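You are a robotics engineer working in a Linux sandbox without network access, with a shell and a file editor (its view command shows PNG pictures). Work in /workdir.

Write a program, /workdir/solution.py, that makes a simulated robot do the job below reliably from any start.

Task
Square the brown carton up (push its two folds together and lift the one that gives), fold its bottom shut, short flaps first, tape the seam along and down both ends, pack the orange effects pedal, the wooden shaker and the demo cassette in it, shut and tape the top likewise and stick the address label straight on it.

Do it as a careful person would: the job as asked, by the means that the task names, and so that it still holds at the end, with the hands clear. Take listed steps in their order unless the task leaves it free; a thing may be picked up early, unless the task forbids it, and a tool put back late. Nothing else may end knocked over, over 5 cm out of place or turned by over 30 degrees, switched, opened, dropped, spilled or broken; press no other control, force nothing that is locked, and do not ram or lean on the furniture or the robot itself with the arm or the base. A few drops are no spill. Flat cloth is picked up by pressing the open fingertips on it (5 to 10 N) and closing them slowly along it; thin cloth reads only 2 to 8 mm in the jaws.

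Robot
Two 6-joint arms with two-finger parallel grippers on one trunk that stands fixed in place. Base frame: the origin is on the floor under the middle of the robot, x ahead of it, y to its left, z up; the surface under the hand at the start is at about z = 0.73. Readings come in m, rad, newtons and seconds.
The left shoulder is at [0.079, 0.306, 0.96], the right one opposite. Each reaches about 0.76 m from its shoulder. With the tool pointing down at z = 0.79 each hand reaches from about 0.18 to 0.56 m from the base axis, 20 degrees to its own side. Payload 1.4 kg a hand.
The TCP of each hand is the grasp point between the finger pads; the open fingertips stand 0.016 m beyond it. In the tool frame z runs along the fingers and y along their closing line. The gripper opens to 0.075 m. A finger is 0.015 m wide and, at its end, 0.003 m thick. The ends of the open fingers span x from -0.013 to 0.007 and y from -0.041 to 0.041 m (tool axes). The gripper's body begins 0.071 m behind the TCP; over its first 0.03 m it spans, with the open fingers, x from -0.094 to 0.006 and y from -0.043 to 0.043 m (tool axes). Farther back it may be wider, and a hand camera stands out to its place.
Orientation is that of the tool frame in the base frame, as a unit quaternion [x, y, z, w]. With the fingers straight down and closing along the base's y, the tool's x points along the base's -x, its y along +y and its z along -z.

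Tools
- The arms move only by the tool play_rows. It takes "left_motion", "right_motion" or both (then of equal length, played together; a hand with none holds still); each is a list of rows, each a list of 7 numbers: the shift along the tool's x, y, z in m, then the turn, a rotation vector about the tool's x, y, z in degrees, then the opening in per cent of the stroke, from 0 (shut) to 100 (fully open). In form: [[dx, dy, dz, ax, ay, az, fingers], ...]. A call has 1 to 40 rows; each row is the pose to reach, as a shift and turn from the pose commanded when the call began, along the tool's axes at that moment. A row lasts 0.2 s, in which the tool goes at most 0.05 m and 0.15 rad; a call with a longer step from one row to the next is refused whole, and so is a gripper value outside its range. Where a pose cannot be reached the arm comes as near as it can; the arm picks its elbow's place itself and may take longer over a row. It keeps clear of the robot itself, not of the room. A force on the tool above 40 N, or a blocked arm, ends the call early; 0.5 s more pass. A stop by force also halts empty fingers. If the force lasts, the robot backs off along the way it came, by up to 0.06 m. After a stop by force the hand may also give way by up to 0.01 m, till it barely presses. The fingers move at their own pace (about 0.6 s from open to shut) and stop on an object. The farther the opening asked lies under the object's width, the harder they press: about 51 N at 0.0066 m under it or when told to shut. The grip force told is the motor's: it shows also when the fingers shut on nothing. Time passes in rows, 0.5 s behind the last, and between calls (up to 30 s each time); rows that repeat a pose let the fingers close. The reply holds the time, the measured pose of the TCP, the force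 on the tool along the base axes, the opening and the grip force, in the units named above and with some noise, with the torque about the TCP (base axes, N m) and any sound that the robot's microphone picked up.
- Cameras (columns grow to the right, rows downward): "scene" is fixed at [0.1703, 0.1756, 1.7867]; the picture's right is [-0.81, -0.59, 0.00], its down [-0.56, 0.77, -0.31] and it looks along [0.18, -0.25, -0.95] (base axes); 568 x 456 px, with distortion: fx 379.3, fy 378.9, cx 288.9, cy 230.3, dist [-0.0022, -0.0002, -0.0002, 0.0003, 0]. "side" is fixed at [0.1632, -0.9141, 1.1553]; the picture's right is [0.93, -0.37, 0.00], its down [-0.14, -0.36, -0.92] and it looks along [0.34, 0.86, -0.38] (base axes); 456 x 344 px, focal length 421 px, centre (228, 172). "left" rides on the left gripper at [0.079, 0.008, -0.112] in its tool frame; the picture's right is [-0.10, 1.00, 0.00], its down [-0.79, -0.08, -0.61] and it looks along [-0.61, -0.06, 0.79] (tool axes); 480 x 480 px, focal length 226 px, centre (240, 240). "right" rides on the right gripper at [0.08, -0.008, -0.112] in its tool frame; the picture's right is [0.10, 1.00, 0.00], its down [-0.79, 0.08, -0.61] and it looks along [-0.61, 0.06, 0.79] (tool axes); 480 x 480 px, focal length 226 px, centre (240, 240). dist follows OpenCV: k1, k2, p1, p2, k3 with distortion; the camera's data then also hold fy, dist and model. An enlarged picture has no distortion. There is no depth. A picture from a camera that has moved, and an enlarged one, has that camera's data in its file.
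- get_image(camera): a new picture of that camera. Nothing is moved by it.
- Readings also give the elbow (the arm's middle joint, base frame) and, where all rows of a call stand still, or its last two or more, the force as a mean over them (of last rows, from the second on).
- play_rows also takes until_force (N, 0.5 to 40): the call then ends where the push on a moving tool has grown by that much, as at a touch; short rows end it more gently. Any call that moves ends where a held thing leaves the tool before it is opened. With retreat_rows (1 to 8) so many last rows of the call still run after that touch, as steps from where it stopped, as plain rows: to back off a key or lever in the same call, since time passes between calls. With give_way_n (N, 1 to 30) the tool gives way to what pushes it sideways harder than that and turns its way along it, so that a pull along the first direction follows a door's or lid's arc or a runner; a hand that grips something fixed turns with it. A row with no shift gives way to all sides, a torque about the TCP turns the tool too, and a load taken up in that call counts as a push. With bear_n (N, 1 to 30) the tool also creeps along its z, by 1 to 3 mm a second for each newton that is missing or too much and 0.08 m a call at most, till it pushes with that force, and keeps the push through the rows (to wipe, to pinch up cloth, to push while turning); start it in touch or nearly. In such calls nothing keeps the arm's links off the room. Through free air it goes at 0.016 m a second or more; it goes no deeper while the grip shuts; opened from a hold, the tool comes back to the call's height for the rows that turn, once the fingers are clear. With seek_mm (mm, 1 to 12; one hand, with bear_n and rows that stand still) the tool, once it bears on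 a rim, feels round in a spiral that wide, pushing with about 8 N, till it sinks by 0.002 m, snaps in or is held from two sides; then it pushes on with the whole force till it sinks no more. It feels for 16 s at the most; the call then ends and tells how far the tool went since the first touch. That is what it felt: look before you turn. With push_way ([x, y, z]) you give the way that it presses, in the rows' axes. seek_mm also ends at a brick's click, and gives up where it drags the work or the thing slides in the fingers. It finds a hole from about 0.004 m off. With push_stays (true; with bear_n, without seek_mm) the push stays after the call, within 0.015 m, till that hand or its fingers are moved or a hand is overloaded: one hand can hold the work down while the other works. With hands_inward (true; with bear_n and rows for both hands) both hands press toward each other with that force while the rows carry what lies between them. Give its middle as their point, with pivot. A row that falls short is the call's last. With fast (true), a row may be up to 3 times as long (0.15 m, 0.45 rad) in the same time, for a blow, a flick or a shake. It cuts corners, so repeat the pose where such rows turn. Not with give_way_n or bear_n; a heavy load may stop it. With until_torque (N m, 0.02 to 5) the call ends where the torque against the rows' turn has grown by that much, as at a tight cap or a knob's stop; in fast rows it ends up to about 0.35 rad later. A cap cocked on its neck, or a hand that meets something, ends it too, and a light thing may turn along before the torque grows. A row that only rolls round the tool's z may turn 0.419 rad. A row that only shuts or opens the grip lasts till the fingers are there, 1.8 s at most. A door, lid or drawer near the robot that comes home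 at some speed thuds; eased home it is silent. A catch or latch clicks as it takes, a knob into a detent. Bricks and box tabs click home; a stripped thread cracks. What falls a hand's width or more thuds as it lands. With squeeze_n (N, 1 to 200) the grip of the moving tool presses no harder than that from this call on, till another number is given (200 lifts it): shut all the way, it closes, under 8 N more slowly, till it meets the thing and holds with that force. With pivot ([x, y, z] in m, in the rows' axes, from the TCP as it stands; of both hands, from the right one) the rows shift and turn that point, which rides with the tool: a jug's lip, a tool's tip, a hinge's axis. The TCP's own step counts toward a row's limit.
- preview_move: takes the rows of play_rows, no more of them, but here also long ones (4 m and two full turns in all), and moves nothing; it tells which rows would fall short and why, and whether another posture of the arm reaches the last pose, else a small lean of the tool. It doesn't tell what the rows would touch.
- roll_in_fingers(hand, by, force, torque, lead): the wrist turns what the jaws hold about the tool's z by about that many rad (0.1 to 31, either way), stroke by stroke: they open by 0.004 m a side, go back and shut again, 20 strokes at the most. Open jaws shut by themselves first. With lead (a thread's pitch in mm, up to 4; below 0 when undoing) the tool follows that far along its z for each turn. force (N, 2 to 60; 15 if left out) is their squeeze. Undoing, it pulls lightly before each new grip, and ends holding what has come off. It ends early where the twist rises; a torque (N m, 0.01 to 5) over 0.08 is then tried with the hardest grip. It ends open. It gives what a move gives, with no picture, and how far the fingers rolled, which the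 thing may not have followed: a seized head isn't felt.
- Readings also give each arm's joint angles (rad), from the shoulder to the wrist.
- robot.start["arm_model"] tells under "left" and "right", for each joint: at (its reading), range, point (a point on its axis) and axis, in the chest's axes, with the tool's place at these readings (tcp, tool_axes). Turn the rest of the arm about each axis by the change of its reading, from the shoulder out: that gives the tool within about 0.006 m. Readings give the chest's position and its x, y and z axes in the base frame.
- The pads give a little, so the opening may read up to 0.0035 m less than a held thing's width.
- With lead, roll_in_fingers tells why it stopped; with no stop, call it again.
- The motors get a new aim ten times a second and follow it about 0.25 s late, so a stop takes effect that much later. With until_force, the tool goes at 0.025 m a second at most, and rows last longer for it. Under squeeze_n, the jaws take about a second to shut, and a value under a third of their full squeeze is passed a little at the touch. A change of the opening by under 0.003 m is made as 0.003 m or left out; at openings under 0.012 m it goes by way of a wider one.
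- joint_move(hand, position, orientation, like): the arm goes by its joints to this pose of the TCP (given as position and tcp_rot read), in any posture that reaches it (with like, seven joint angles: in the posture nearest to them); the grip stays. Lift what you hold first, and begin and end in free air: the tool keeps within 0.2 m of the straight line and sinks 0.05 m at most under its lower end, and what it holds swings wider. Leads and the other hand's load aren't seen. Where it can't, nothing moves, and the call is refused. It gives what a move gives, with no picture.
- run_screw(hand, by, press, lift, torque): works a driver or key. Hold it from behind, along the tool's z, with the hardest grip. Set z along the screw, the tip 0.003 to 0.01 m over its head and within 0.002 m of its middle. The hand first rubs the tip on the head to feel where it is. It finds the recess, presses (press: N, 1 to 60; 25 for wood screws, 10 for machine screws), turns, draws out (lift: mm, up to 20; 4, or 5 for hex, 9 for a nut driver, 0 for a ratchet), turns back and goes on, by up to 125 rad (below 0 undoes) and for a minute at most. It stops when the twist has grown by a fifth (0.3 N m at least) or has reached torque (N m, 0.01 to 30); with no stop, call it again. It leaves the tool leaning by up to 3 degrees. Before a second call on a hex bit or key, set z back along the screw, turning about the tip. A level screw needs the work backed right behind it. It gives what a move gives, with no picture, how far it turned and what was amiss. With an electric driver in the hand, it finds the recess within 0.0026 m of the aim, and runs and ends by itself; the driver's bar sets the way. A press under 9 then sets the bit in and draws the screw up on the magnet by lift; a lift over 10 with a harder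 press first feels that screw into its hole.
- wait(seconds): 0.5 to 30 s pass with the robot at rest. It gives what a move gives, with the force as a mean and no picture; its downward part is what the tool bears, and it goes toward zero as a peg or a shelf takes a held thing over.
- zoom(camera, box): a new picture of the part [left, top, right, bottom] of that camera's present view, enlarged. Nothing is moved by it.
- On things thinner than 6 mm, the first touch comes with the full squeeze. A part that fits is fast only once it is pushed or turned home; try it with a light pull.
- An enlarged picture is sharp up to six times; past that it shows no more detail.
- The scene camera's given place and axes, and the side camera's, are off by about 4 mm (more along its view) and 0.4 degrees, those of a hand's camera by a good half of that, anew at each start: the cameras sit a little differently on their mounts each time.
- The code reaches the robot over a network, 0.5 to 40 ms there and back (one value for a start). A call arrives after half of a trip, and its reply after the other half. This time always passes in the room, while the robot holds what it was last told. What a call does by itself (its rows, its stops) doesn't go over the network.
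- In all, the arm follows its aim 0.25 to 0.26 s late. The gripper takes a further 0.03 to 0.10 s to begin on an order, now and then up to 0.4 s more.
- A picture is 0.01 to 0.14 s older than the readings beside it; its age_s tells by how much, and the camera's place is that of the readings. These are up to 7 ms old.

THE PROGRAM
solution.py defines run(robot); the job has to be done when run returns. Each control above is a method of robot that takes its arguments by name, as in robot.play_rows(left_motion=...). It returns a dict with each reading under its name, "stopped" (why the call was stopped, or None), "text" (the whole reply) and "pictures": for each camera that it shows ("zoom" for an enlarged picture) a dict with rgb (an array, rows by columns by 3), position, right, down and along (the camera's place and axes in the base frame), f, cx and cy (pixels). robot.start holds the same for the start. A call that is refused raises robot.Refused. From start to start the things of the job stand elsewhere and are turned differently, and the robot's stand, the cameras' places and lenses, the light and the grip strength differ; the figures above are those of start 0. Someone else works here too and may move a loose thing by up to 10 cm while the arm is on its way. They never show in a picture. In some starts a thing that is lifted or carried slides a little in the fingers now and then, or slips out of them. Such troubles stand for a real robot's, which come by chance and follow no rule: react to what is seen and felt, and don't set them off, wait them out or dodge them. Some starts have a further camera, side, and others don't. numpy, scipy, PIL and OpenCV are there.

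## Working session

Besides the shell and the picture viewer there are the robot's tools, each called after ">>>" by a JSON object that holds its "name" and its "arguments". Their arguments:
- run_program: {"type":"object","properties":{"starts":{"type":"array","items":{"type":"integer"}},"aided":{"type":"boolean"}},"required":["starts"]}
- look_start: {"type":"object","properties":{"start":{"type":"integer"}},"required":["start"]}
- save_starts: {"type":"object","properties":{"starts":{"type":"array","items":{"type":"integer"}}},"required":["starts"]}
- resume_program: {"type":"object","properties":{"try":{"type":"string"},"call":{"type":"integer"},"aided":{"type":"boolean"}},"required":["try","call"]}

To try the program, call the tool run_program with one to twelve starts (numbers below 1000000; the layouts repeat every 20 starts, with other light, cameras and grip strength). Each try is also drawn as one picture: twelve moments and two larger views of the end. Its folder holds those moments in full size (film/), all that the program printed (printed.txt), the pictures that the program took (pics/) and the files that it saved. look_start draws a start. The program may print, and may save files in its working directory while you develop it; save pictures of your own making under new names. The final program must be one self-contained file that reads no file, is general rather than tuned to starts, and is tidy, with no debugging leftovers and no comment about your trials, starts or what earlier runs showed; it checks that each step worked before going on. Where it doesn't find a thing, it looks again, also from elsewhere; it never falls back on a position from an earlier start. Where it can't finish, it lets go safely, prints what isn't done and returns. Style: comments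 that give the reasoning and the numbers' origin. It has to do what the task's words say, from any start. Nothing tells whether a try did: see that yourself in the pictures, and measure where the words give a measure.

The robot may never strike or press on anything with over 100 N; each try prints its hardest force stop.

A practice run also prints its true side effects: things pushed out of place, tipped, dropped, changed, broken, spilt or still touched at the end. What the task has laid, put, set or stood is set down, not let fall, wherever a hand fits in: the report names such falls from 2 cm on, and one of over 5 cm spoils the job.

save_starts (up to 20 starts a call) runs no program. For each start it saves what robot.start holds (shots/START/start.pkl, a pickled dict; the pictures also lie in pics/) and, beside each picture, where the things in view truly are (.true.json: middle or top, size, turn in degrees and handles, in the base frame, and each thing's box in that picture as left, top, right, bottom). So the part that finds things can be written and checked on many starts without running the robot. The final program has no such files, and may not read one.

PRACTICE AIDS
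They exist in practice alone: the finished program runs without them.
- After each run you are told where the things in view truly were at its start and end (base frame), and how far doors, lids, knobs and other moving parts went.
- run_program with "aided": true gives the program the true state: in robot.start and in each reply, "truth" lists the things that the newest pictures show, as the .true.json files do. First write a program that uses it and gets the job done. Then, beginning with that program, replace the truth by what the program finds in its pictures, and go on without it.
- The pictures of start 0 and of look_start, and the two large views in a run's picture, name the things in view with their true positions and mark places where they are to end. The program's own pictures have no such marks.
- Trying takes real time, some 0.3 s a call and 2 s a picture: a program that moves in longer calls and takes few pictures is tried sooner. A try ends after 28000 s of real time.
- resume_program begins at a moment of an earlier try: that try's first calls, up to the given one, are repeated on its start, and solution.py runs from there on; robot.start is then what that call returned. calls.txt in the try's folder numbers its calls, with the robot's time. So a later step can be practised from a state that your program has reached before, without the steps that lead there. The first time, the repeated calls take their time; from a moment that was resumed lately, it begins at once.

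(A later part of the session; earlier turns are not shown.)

View /workdir/v/a.png

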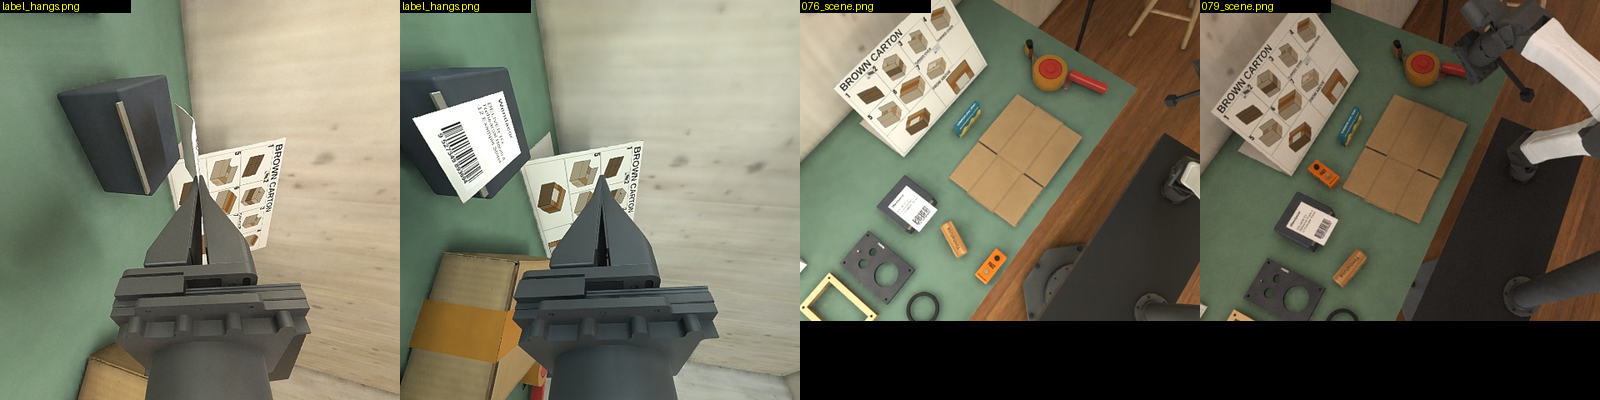

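```bash
cd /workdir; cat src/g_things.py
```

```text
from f_look import *


def disc(x, y, radius, z0, z1):
    rim = vec(x, y, 0) + radius * heading(np.arange(0, 360, 15))
    return np.vstack([rim + z0 * UP, rim + z1 * UP])


def upright(length, width, height):
    return span((-length / 2, length / 2), (-width / 2, width / 2), (0, height))


def place_of(frame):
    return np.r_[frame.p[:2], bearing(frame.R[:, 0])]


class Thing:
    """A rigid thing, known by its colours and its shape. Its frame has z up and lies on the bench.

    The first colour is its own mark; the others are further ones, or what its edges blur into.
    `hulls` are the convex parts that have these colours, `blocks` all that it fills.
    """

    def __init__(self, name, colours, hulls, blocks):
        self.name, self.colours, self.hulls, self.blocks = name, colours, hulls, blocks
        self.frame = self.home = None  # where it is (None in a hand or in the carton), and where it was first seen

    def shape(self, frame=None):
        return [(frame or self.frame)(hull) for hull in self.hulls]

    def solid(self, frame=None):
        return [block.within(frame or self.frame, self.name) for block in self.blocks]

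    def middle(self):
        return np.vstack(self.shape()).mean(0)

    def evidence(self, picture, ignore):
        """Evidence of the thing's colours, with its print and knobs filled in and the `ignore` hulls left out."""
        evidence = picture.evidence(*self.colours)
        if ignore:
            evidence = evidence * (silhouette(picture.view, ignore) == 0)
        inside = ndimage.binary_fill_holes(evidence > 0) & (picture.evidence("bench") <= 0)
        return np.where(inside, np.abs(evidence), evidence)

    def fit(self, pictures, guess, ignore=(), steps=(0.012, 0.012, 10), rounds=3):
        """The best place near `guess` (x, y, degrees), and how well it matches in the best picture."""
        maps = [self.evidence(picture, ignore) for picture in pictures]

        def score(place):
            shape = self.shape(flat_pose(*place))
            return sum(covered(picture.view, evidence, shape) for picture, evidence in zip(pictures, maps))

        place = best_fit(score, guess, steps, rounds)
        shape = self.shape(flat_pose(*place))
        return place, max(agreement(picture.view, evidence, shape) for picture, evidence in zip(pictures, maps))

    def candidates(self, picture, allowed, ignore=()):
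        """(place, match) wherever the picture may show the thing, the best first; allowed(point) limits the search."""
        view, evidence, found = picture.view, self.evidence(picture, ignore), []
        middle, mark = np.vstack(self.hulls).mean(0), picture.evidence(self.colours[0]) > 0

        def merit(fit):
            shape = self.shape(flat_pose(*fit[0]))
            on_another = any(cv2.pointPolygonTest(cv2.convexHull(np.float32(hull[:, :2])), part.mean(0)[:2].tolist(), False) > 0
                             for hull in ignore for part in shape)
            return fit[1] + 2 * covered(view, evidence, shape) / (silhouette(view, shape).sum() + 1) - 0.5 * on_another

        for pixels in blobs(ndimage.binary_opening(evidence > 0), 12)[:25]:
            point = view.hit(pixels.mean(0), BENCH + middle[2])
            if not allowed(point) or mark[pixels[:, 1], pixels[:, 0]].mean() < 0.08:
                continue
            # A patch may be the whole thing or its first part alone.
            for centre in np.unique([middle, self.hulls[0].mean(0)], axis=0):
                places = [np.r_[(point - turn(UP, angle) @ centre)[:2], angle] for angle in range(0, 360, 20)]
                shapes = [self.shape(flat_pose(*place)) for place in places]
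                if 0.2 < len(pixels) / (silhouette(view, shapes[0]).sum() + 1) < 4:
                    scores = np.array([covered(view, evidence, shape) for shape in shapes])
                    peaks = np.flatnonzero(scores == ndimage.maximum_filter1d(scores, 5, mode="wrap"))
                    found += [self.fit([picture], places[k], ignore, rounds=2) for k in peaks[np.argsort(-scores[peaks])[:2]]]
        return sorted((fit for fit in found if fit[1] > 0.5), key=merit, reverse=True)

    def hints(self, picture, allowed, ignore=()):
        """Points where a coarse picture has specks of the thing's own colour, the largest first."""
        mark = (picture.evidence(self.colours[0]) > 0) & (self.evidence(picture, ignore) != 0)
        points = [picture.view.hit(pixels.mean(0), BENCH + 0.03) for pixels in blobs(ndimage.binary_dilation(mark, iterations=2), 30)]
        return [point for point in points if allowed(point)]


class Flap:
    """A flap of the standing carton: the middle of its hinge, its wall's outward normal, the hinge's direction."""

    def __init__(self, hinge, out):
        self.hinge, self.out, self.along = hinge, out, np.cross(UP, out)

    def direction(self, angle):
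        """From the hinge to the free edge, with the flap folded inward by this angle."""
        return np.multiply.outer(cos(angle), UP) - np.multiply.outer(sin(angle), self.out)

    def normal(self, angle):
        return self.direction(angle - 90)

    def point(self, angle, radius, off=0.0):
        return self.hinge + radius * self.direction(angle) + off * self.normal(angle)


class Carton(Thing):
    """The carton: flat, lying on a long wall with its open end toward the robot, or standing with that end up.

    Its frame has x along the long walls, to the right. It lies under the lower wall's middle, or the standing
    carton's. The sides are 0 and 1 (short; left and right) and 2 and 3 (long; lower or near, and upper or far).
    """

    def __init__(self):
        super().__init__("carton", ("card",), FLAT, [])
        # The angle between the walls; those of the flaps at the end being worked on, and how many of them have been
        # folded; whether the other end is shut.
        self.reshape(stance="flat", shear=88.0, flaps=np.zeros(4), folded=0, sealed=False)

    def depth(self):
        """From the middle of the walls to the end that isn't being worked on."""
        return RIM + (CARD / 2 if self.sealed else FLAP)

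    def panels(self, shear=None, flaps=None):
        """In the carton's frame: the four walls, the four flaps, and those of the other end."""
        shear, flaps = self.shear if shear is None else shear, self.flaps if flaps is None else flaps
        across, tube = heading(shear), Pose(self.depth() * UP)
        if self.stance != "standing":
            tube = Pose((SHORT * across[0], 0, SHORT * across[1] + CARD / 2), turn(vec(1, 0, 0), 90))
        sides = [(s * vec(LONG, 0, 0), s * across, SHORT, LOW_RIM, 0.071) for s in (-1, 1)]
        sides += [(s * SHORT * across, -s * vec(1, 0, 0), LONG, RIM, 0.103) for s in (-1, 1)]
        walls, ends = [], ([], [])
        for (middle, along, half, rim, flap_half), angle in zip(sides, flaps):
            out = np.cross(along, UP)
            walls.append(Block("wall", tube * Pose(middle, np.column_stack([out, along, UP])), (CARD, 2 * half, 2 * rim)))
            for end, way, bend in zip(ends, (UP, -UP), (angle, 90.0 * self.sealed)):
                line = way * cos(bend) - out * sin(bend)
                frame = Pose(middle + rim * way + FLAP / 2 * line, np.column_stack([np.cross(along, line), along, line]))
                end.append(Block("flap", tube * frame, (CARD, 2 * flap_half, FLAP)))
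        return walls + ends[0] + ends[1]

    def reshape(self, **state):
        self.__dict__.update(state)
        self.hulls = FLAT if self.stance == "flat" else [panel.corners() for panel in self.panels()]
        points = np.vstack(self.hulls)
        self.blocks = [span(*np.column_stack([points.min(0), points.max(0)]))]

    def parts(self, which=range(8), **state):
        """Some of the panels, in the base frame."""
        panels = self.panels(**state)
        return [panels[k].within(self.frame) for k in which]

    def top(self):
        """The standing carton's height with its flaps shut."""
        return self.depth() + RIM + CARD / 2

    def body(self):
        return upright(2 * LONG + CARD, 2 * SHORT + CARD, self.top()).within(self.frame, "carton")

    def flap(self, side, frame=None):
        wall = self.panels()[side].within(frame or self.frame)
        return Flap(wall.frame(0, 0, wall.half[2]), wall.frame.R[:, 0])

    def track(self, picture, ignore):
        """Fit place and shear to a picture, near where they were; returns how well that matches."""
        if self.stance == "flat":
            place, match = self.fit([picture], place_of(self.frame), ignore)
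        else:
            evidence = self.evidence(picture, ignore)

            def shape(x, flaps=None):
                return [flat_pose(*x[:3])(panel.corners()) for panel in self.panels(x[3], flaps)]

            x = best_fit(lambda x: covered(picture.view, evidence, shape(x)), np.r_[place_of(self.frame), self.shear],
                         (0.02, 0.02, 8, 8 * (not self.sealed)), 4)
            place, match = x[:3], agreement(picture.view, evidence, shape(x))
            flaps = self.flaps
            if match < 0.93 and self.stance == "standing" and 0 < flaps.sum() < 360:
                # A flap may not stand as its fold should have left it.
                bent = np.flatnonzero(flaps)

                def angles(values):
                    return np.bincount(bent, np.clip(values, 1, 90), 4)

                flaps = angles(best_fit(lambda values: covered(picture.view, evidence, shape(x, angles(values))), flaps[bent], 25 + 0 * bent))
                match = agreement(picture.view, evidence, shape(x, flaps))
            if match > 0.8:
                self.reshape(shear=x[3], flaps=flaps)
        if match > 0.8:
            self.frame = flat_pose(*place)
        return match

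    def guesses(self, picture, stances, allowed, ignore):
        """(match, a carton) for each of these stances on each large patch of card in a picture."""
        view, evidence = picture.view, self.evidence(picture, ignore)
        patches = [pixels for pixels in blobs(ndimage.binary_opening(evidence > 0, iterations=2), 2000)
                   if allowed(view.hit(pixels.mean(0), BENCH + 0.08))]
        for pixels, stance in itertools.product(patches[:2], stances):
            other = copy.copy(self)
            other.reshape(stance=stance, shear=85.0)
            corners = np.vstack(other.hulls)
            # An open tube shows only thin walls, which fit nothing but their very place; its outline leads there.
            outline = cv2.fillConvexPoly(np.full_like(evidence, -1), cv2.convexHull(pixels.astype(np.int32)), 1)

            def score(place):
                return covered(view, outline, [flat_pose(*place)(corners)])

            point = view.hit(cv2.convexHull(pixels.astype(np.int32))[:, 0].mean(0), BENCH + corners[:, 2].mean())
            places = [np.r_[(point - turn(UP, angle) @ corners.mean(0))[:2], angle] for angle in range(-165, 0, 15)]
            other.frame = flat_pose(*best_fit(score, max(places, key=score), (0.03, 0.03, 10), 2))
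            yield other.track(picture, ignore), other


def the_things():
    """The things of the job, with their sizes as measured on pictures. The long side of each is its x."""
    pedal = Thing("effects pedal", ("orange", "tape", "yellow"), [upright(0.092, 0.039, 0.031).corners()], [upright(0.092, 0.04, 0.039)])
    bar = np.array([(x, 0.0185 * cos(a), 0.018 + 0.0185 * sin(a)) for x in (-0.05, 0.05) for a in range(0, 360, 15)])
    bar[:, 1:] = np.clip((bar[:, 1:] - (0, 0.018)) * 1.13, -0.018, 0.018) + (0, 0.018)  # a square with round corners
    shaker = Thing("shaker", ("wood", "card"), [bar], [upright(0.1, 0.036, 0.036)])
    box = upright(0.109, 0.017, 0.07)
    cassette = Thing("cassette", ("blue", "yellow"), [box.corners()], [box])
    # The tape gun lies on its side, its handle toward -x and its roller at the far end.
    handle = span((-0.153, -0.023), (-0.029, -0.005), (0.013, 0.045))
    gun = Thing("tape gun", ("red", "tape", "orange"), [disc(0.036, 0.009, 0.054, 0.005, 0.053), handle.corners()],
                [handle, span((-0.018, 0.09), (-0.045, 0.063), (0, 0.058)), span((0.09, 0.155), (-0.065, -0.005), (0, 0.058))])
    # The label lies on its feeder, 75 mm high, and stands out 23 mm over the front (toward -x).
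    sheet = span((-0.057, 0.057), (-0.038, 0.038), (0.0745, 0.0755))
    label = Thing("label", ("white",), [sheet.corners()], [span((-0.034, 0.086), (-0.06, 0.06), (0, 0.075)), sheet])
    return {thing.name: thing for thing in (Carton(), pedal, cassette, gun, label, shaker)}


class Ground:
    """The bench seen from above on a 5 mm grid: its extent, and what else stands on it."""

    STEP = 0.005

    def __init__(self, picture, known):
        xs, ys = np.meshgrid(np.arange(0, 1, self.STEP), np.arange(-0.9, 0.7, self.STEP), indexing="ij")
        self.points = np.stack([xs, ys, 0 * xs + BENCH], -1)
        pixels = picture.view.pixel(self.points).astype(np.float32)

        def from_above(mask):
            return cv2.remap(mask.astype(np.uint8), pixels[..., 0], pixels[..., 1], cv2.INTER_NEAREST) > 0

        green = ndimage.binary_opening(from_above(picture.evidence("bench") > 0), iterations=2)
        seen = ndimage.binary_erosion(from_above(~picture.hidden), iterations=4)
        # The bench is a rectangle. Its corners may be out of sight, so it is laid along the edge that shows best.
        hull = cv2.convexHull(np.vstack(blobs(green, 400)).astype(np.int32))[:, 0]
        border = ndimage.binary_dilation(green, iterations=2) & seen
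        shown = [np.sum(border & (cv2.line(np.zeros(green.shape), a.tolist(), b.tolist(), 1) > 0)) for a, b in zip(hull, np.roll(hull, -1, 0))]
        corners = self.at(hull)
        axes = turn(UP, bearing((np.roll(corners, -1, 0) - corners)[np.argmax(shown)]))[:2, :2]
        (x0, y0), (x1, y1) = (corners @ axes).min(0), (corners @ axes).max(0)
        self.rim = vec((x0, y0), (x1, y0), (x1, y1), (x0, y1)) @ axes.T
        mine = cv2.dilate(silhouette(picture.view, known), np.ones((7, 7), np.uint8)) if known else np.zeros_like(picture.hidden)
        unknown = ~green & seen & from_above(mine == 0) & (self.depth(self.points) > 0.01)
        white = ndimage.binary_closing(from_above(picture.evidence("white") > 0) & unknown, iterations=3)
        self.blocks = [self.sign(self.at(patch)) for patch in blobs(ndimage.binary_opening(white, iterations=2), 500)]
        unknown &= ~ndimage.binary_fill_holes(white) & (self.depth(self.points) > 0.05)  # the robot's head may overlap the edge
        for patch in blobs(ndimage.binary_opening(unknown), 20):
            (x, y), size, angle = cv2.minAreaRect(self.at(patch))
            if len(patch) < 6000 and not any(block.distance(vec(x, y, BENCH)) < 0.1 for block in self.blocks if block.name == "sign"):
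                # The parts of other jobs are low: none of those within reach is over 6 cm.
                self.blocks.append(upright(size[0] + self.STEP, size[1] + self.STEP, 0.06).within(flat_pose(x, y, angle), "part"))

    def at(self, patch):
        return self.points[patch[:, 1], patch[:, 0], :2].astype(np.float32)

    @staticmethod
    def sign(points):
        """An instruction sheet that stands on its longest edge facing the robot: 0.3 m high, leaning back 30 degrees."""
        rim = cv2.approxPolyDP(cv2.convexHull(points), 0.012, True)[:, 0].astype(float)
        sides = np.roll(rim, -1, 0) - rim
        k = int(np.argmax(-sides[:, 1]))
        frame = flat_pose(*(rim[k] + sides[k] / 2), bearing(sides[k]) + 90)
        width = np.linalg.norm(sides[k]) / 2 + 0.01
        return span((0, 0.15), (-width, width), (-0.05, 0.31)).within(frame * Pose(R=turn(vec(0, 1, 0), 30)), "sign")

    def depth(self, points):
        """How far points lie inside the bench's rim."""
        sides = unit(np.roll(self.rim, -1, 0) - self.rim)
        inward = np.stack([-sides[:, 1], sides[:, 0]], -1)
        return (points[..., :2] @ inward.T - dot(self.rim, inward)).min(-1)
```

```bash
cd /workdir; cat src/o_pack.py; grep -n "GUARD\|self.core" src/*.py t/dry.py | cut -c1-170; cat t/ed.py; sed -n '/^def stages/,$p' t/dbg.py
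```

```text
from n_turn import *


def stowing(frame, along, height, lean):
    """The right hand in or over the open carton, with its camera over the near flap."""
    return frame * by_tip(xyz(along, STOW_TIP[1] + 0.0005 * (STOW_LEAN - lean), height), xyz(0, -sin(lean), -cos(lean)), vec(0, -1, 0))


class Packer(Turner):
    """Packs the three things."""

    def pack(self, thing):
        for _ in range(3):
            self.uncover(thing)
            self.fetch(thing, uses(thing))
            try:
                return self.stow(thing)
            except Slipped:
                self.lost("right")
        raise Failed(f"the {thing.name} keeps slipping out of the hand")

    def uncover(self, thing):
        """Slide the carton aside if it keeps both hands from a thing, to where the right one can still pack it."""
        carton, ways = self.carton, [("right", uses(thing), 1.0)] + [(hand, grasps(thing), 0.0) for hand in HANDS]
        if any(score > 0 for hand, choices, _ in ways for score, *_ in self.ways_to_take(hand, thing, choices)):
            return
        frames = flat_pose(*grid(np.arange(0.28, 0.5, 0.02), np.arange(-0.46, 0.05, 0.03), np.arange(-110, -35, 10)))
        frames = frames[self.ground.depth(frames(self.footprint().corners()[::2] * 0.8)).min(-1) > 0]
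        frames = frames[clearance(placed(carton.blocks[0].balls(0.025), frames), self.obstacles(carton)[1:] + self.trunk) > 0.01]
        stations = [("right", stowing(frames, STOWAGE[thing.name][0], height, lean), 0.03, []) for height, lean in ((STOW_TIP[2], STOW_LEAN), (0.26, -30))]
        packable, best = self.rate(stations, self.obstacles(carton, thing)[1:]), -9.0
        for hand, choices, bonus in ways:
            for score, _, pose in self.ways_to_take(hand, thing, choices, carton)[:8]:
                balls = self.arm_at(hand, Pose.stack([pose, pose * Pose(-0.06 * UP)]), self.opening_for(thing))
                gap = clearance(placed(balls, frames.inv()), carton.blocks)
                best = np.maximum(best, np.minimum(score, gap / 0.02 - 0.3) + bonus * (gap > 0.015))
        worth = best + comfort(np.minimum(packable, 0.5)) + self.nearness(carton, frames) - carton.frame.gap(frames)[1] / 2
        order = np.argsort(-worth)[:24]
        log("uncover", np.round(worth[order[0]], 2), np.round(best[order[0]], 2), np.round(packable[order[0]], 2))  #D
        self.zone, self.site = [], []
        self.drag(frames[order], worth[order])

    def stow(self, thing):
        """Lower what the right hand holds into the carton."""
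        for _ in range(3):
            way = self.hold_over(thing)
            if self.confirm("right", self.carton):
                break
        # The arm's errors are taken out while the thing still hangs free; once it touches, it would drag the carton along.
        for pose in way[1:]:
            error = np.clip(self.cmd["right"].p - self.pose("right").p, -0.012, 0.012)
            self.glide({"right": pose.moved(error)}, speed=0.07, hold=1)
        for _ in range(2):
            high = self.tip("right")[2] - BENCH - STOW_TIP[2]
            if high > 0.001:
                self.move({"right": self.cmd["right"].moved(-min(high, 0.008) * UP)}, speed=0.04, hold=1)
        self.check_hold("right")
        log("release", np.round(1000 * self.carton.frame.inv()(self.tip("right"))), self.force("right"), self.width("right"))  #D
        self.move({"right": [self.width("right") + 0.009]}, hold=3)
        self.let_go("right", None)
        self.glide({"right": way[::-1]}, speed=0.1)

    def hold_over(self, thing):
        """Bring a thing over its place in the carton; returns the tool's way down from there."""
        carton, along = self.carton, STOWAGE[thing.name][0]
        # High up the wrist can't hold the tool upright, so it leans away from the robot there.
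        leans = np.arange(-5, -41, -5)
        hanging = placed(self.load["right"], stowing(Pose(), 0, 0, leans))
        heights = carton.blocks[0].half[2] * 2 + 0.015 - (hanging[..., 2] - hanging[..., 3]).min(-1)
        ease = self.ease("right", stowing(carton.frame, along, heights, leans), self.obstacles(carton))
        k = int((np.minimum(ease, 0.6) + leans / 200).argmax())
        way = [stowing(carton.frame, along, height, np.interp(height, (0.1, heights[k]), (STOW_LEAN, leans[k])))
               for height in np.linspace(heights[k], STOW_TIP[2] + 0.008, 6)]
        log("stow", thing.name, leans[k], round(heights[k], 3), np.round(ease[k], 2), np.round(self.arm["right"].solve(Pose.stack(way))[1], 2))  #D
        self.make_way("right", Pose.stack(way))
        self.travel("right", self.bearing_load("right", way[0]), self.obstacles(), speed=0.15)
        self.check_hold("right")
        return way
src/c_space.py:34:GUARD = np.array([(-0.027, 0, -0.038, 0.087), (-0.037, 0, -0.065, 0.096), (0.088, 0, -0.122, 0.041)])
src/c_space.py:187:        self.core = [span((-0.2, x + 0.078), (-0.4, 0.4), (0, z - 0.117))]  # what GUARD has to stay off
src/c_space.py:188:        self.core += [Block("pedestal", Pose(self.arm[h].base - 0.02 * UP), (0.055, 0.055, 0.09)) for h in HANDS]
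src/c_space.py:216:        room = np.minimum(clearance(balls, list(far) + self.trunk), clearance(placed(GUARD, poses), self.core)) / 0.03
src/c_space.py:237:                              clearance(placed(GUARD, arm.chain(q)[0]), self.core) + 0.015)
t/dry.py:53:    r={f"{o.name}.{i}:":float(clearance(balls,[o])/0.03) for i,o in enumerate(b.fixed()+b.trunk)}; r['core']=float(clearance(placed(GUARD,pose),b.core)/0.03)
t/dry.py:69:            OUT.append(f'<{np.round(q,1)} m{m:.2f} {r[:2]} core {1000*clearance(placed(GUARD,p),s.core):.0f}>')
def sub(p,*pairs):
    p='/workdir/src/'+p; s=open(p).read()
    for a,b in pairs:
        if isinstance(a,tuple): i=s.index(a[0]); a=s[i:s.index(a[1],i)] if a[1] else s[i:]
        assert s.count(a)==1,(p,a,s.count(a))
        s=s.replace(a,b)
    open(p,'w').write(s)
def stages(robot,cls,steps):
    """steps: list of (name, function(b))"""
    done=None
    if robot.start['t']>0:
        num=lambda k: np.array([float(x) for x in k.split('_')])
        far=lambda f: np.abs((num(os.path.basename(f)[:-4])-num(key(robot.start)))*(1,300,300)).sum()
        f=min(glob.glob('/workdir/ck/*.pkl'),key=far); log('resume',f,key(robot.start))
        d,start,done,OFF[0]=pickle.load(open(f,'rb'))
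        b=cls(types.SimpleNamespace(start=start)); b.__dict__.update(d); b.robot=robot
        b.state.update({k:v for k,v in robot.start.items() if k!='pictures'})
    else:
        start=dict(robot.start); b=cls(robot); b.allcams=start['pictures']
    names=[n for n,_ in steps]
    for name,s in steps[names.index(done)+1 if done else 0:]:
        t0=time.time()
        try: s(b)
        except Exception:
            log(traceback.format_exc()[-600:]); peek(b,'failed') if b.things['carton'].frame is not None else 0; return
        b.wait(0.5); n=OFF[0]+robot._n-1
        pickle.dump(({k:v for k,v in b.__dict__.items() if k not in('robot','last')},start,name,n),open(f'/workdir/ck/{key(b.state)}.pkl','wb'))
        os.symlink(f'/workdir/ck/{key(b.state)}.pkl',f'ck_{name}.pkl') if 0 else open('marks.txt','a').write(f'{name} {n} {key(b.state)}\n')
        log(f'MARK {name} call {n} t={b.state["t"]:.0f} real {time.time()-t0:.0f}')
builtins.save=save; builtins.keep=keep
```

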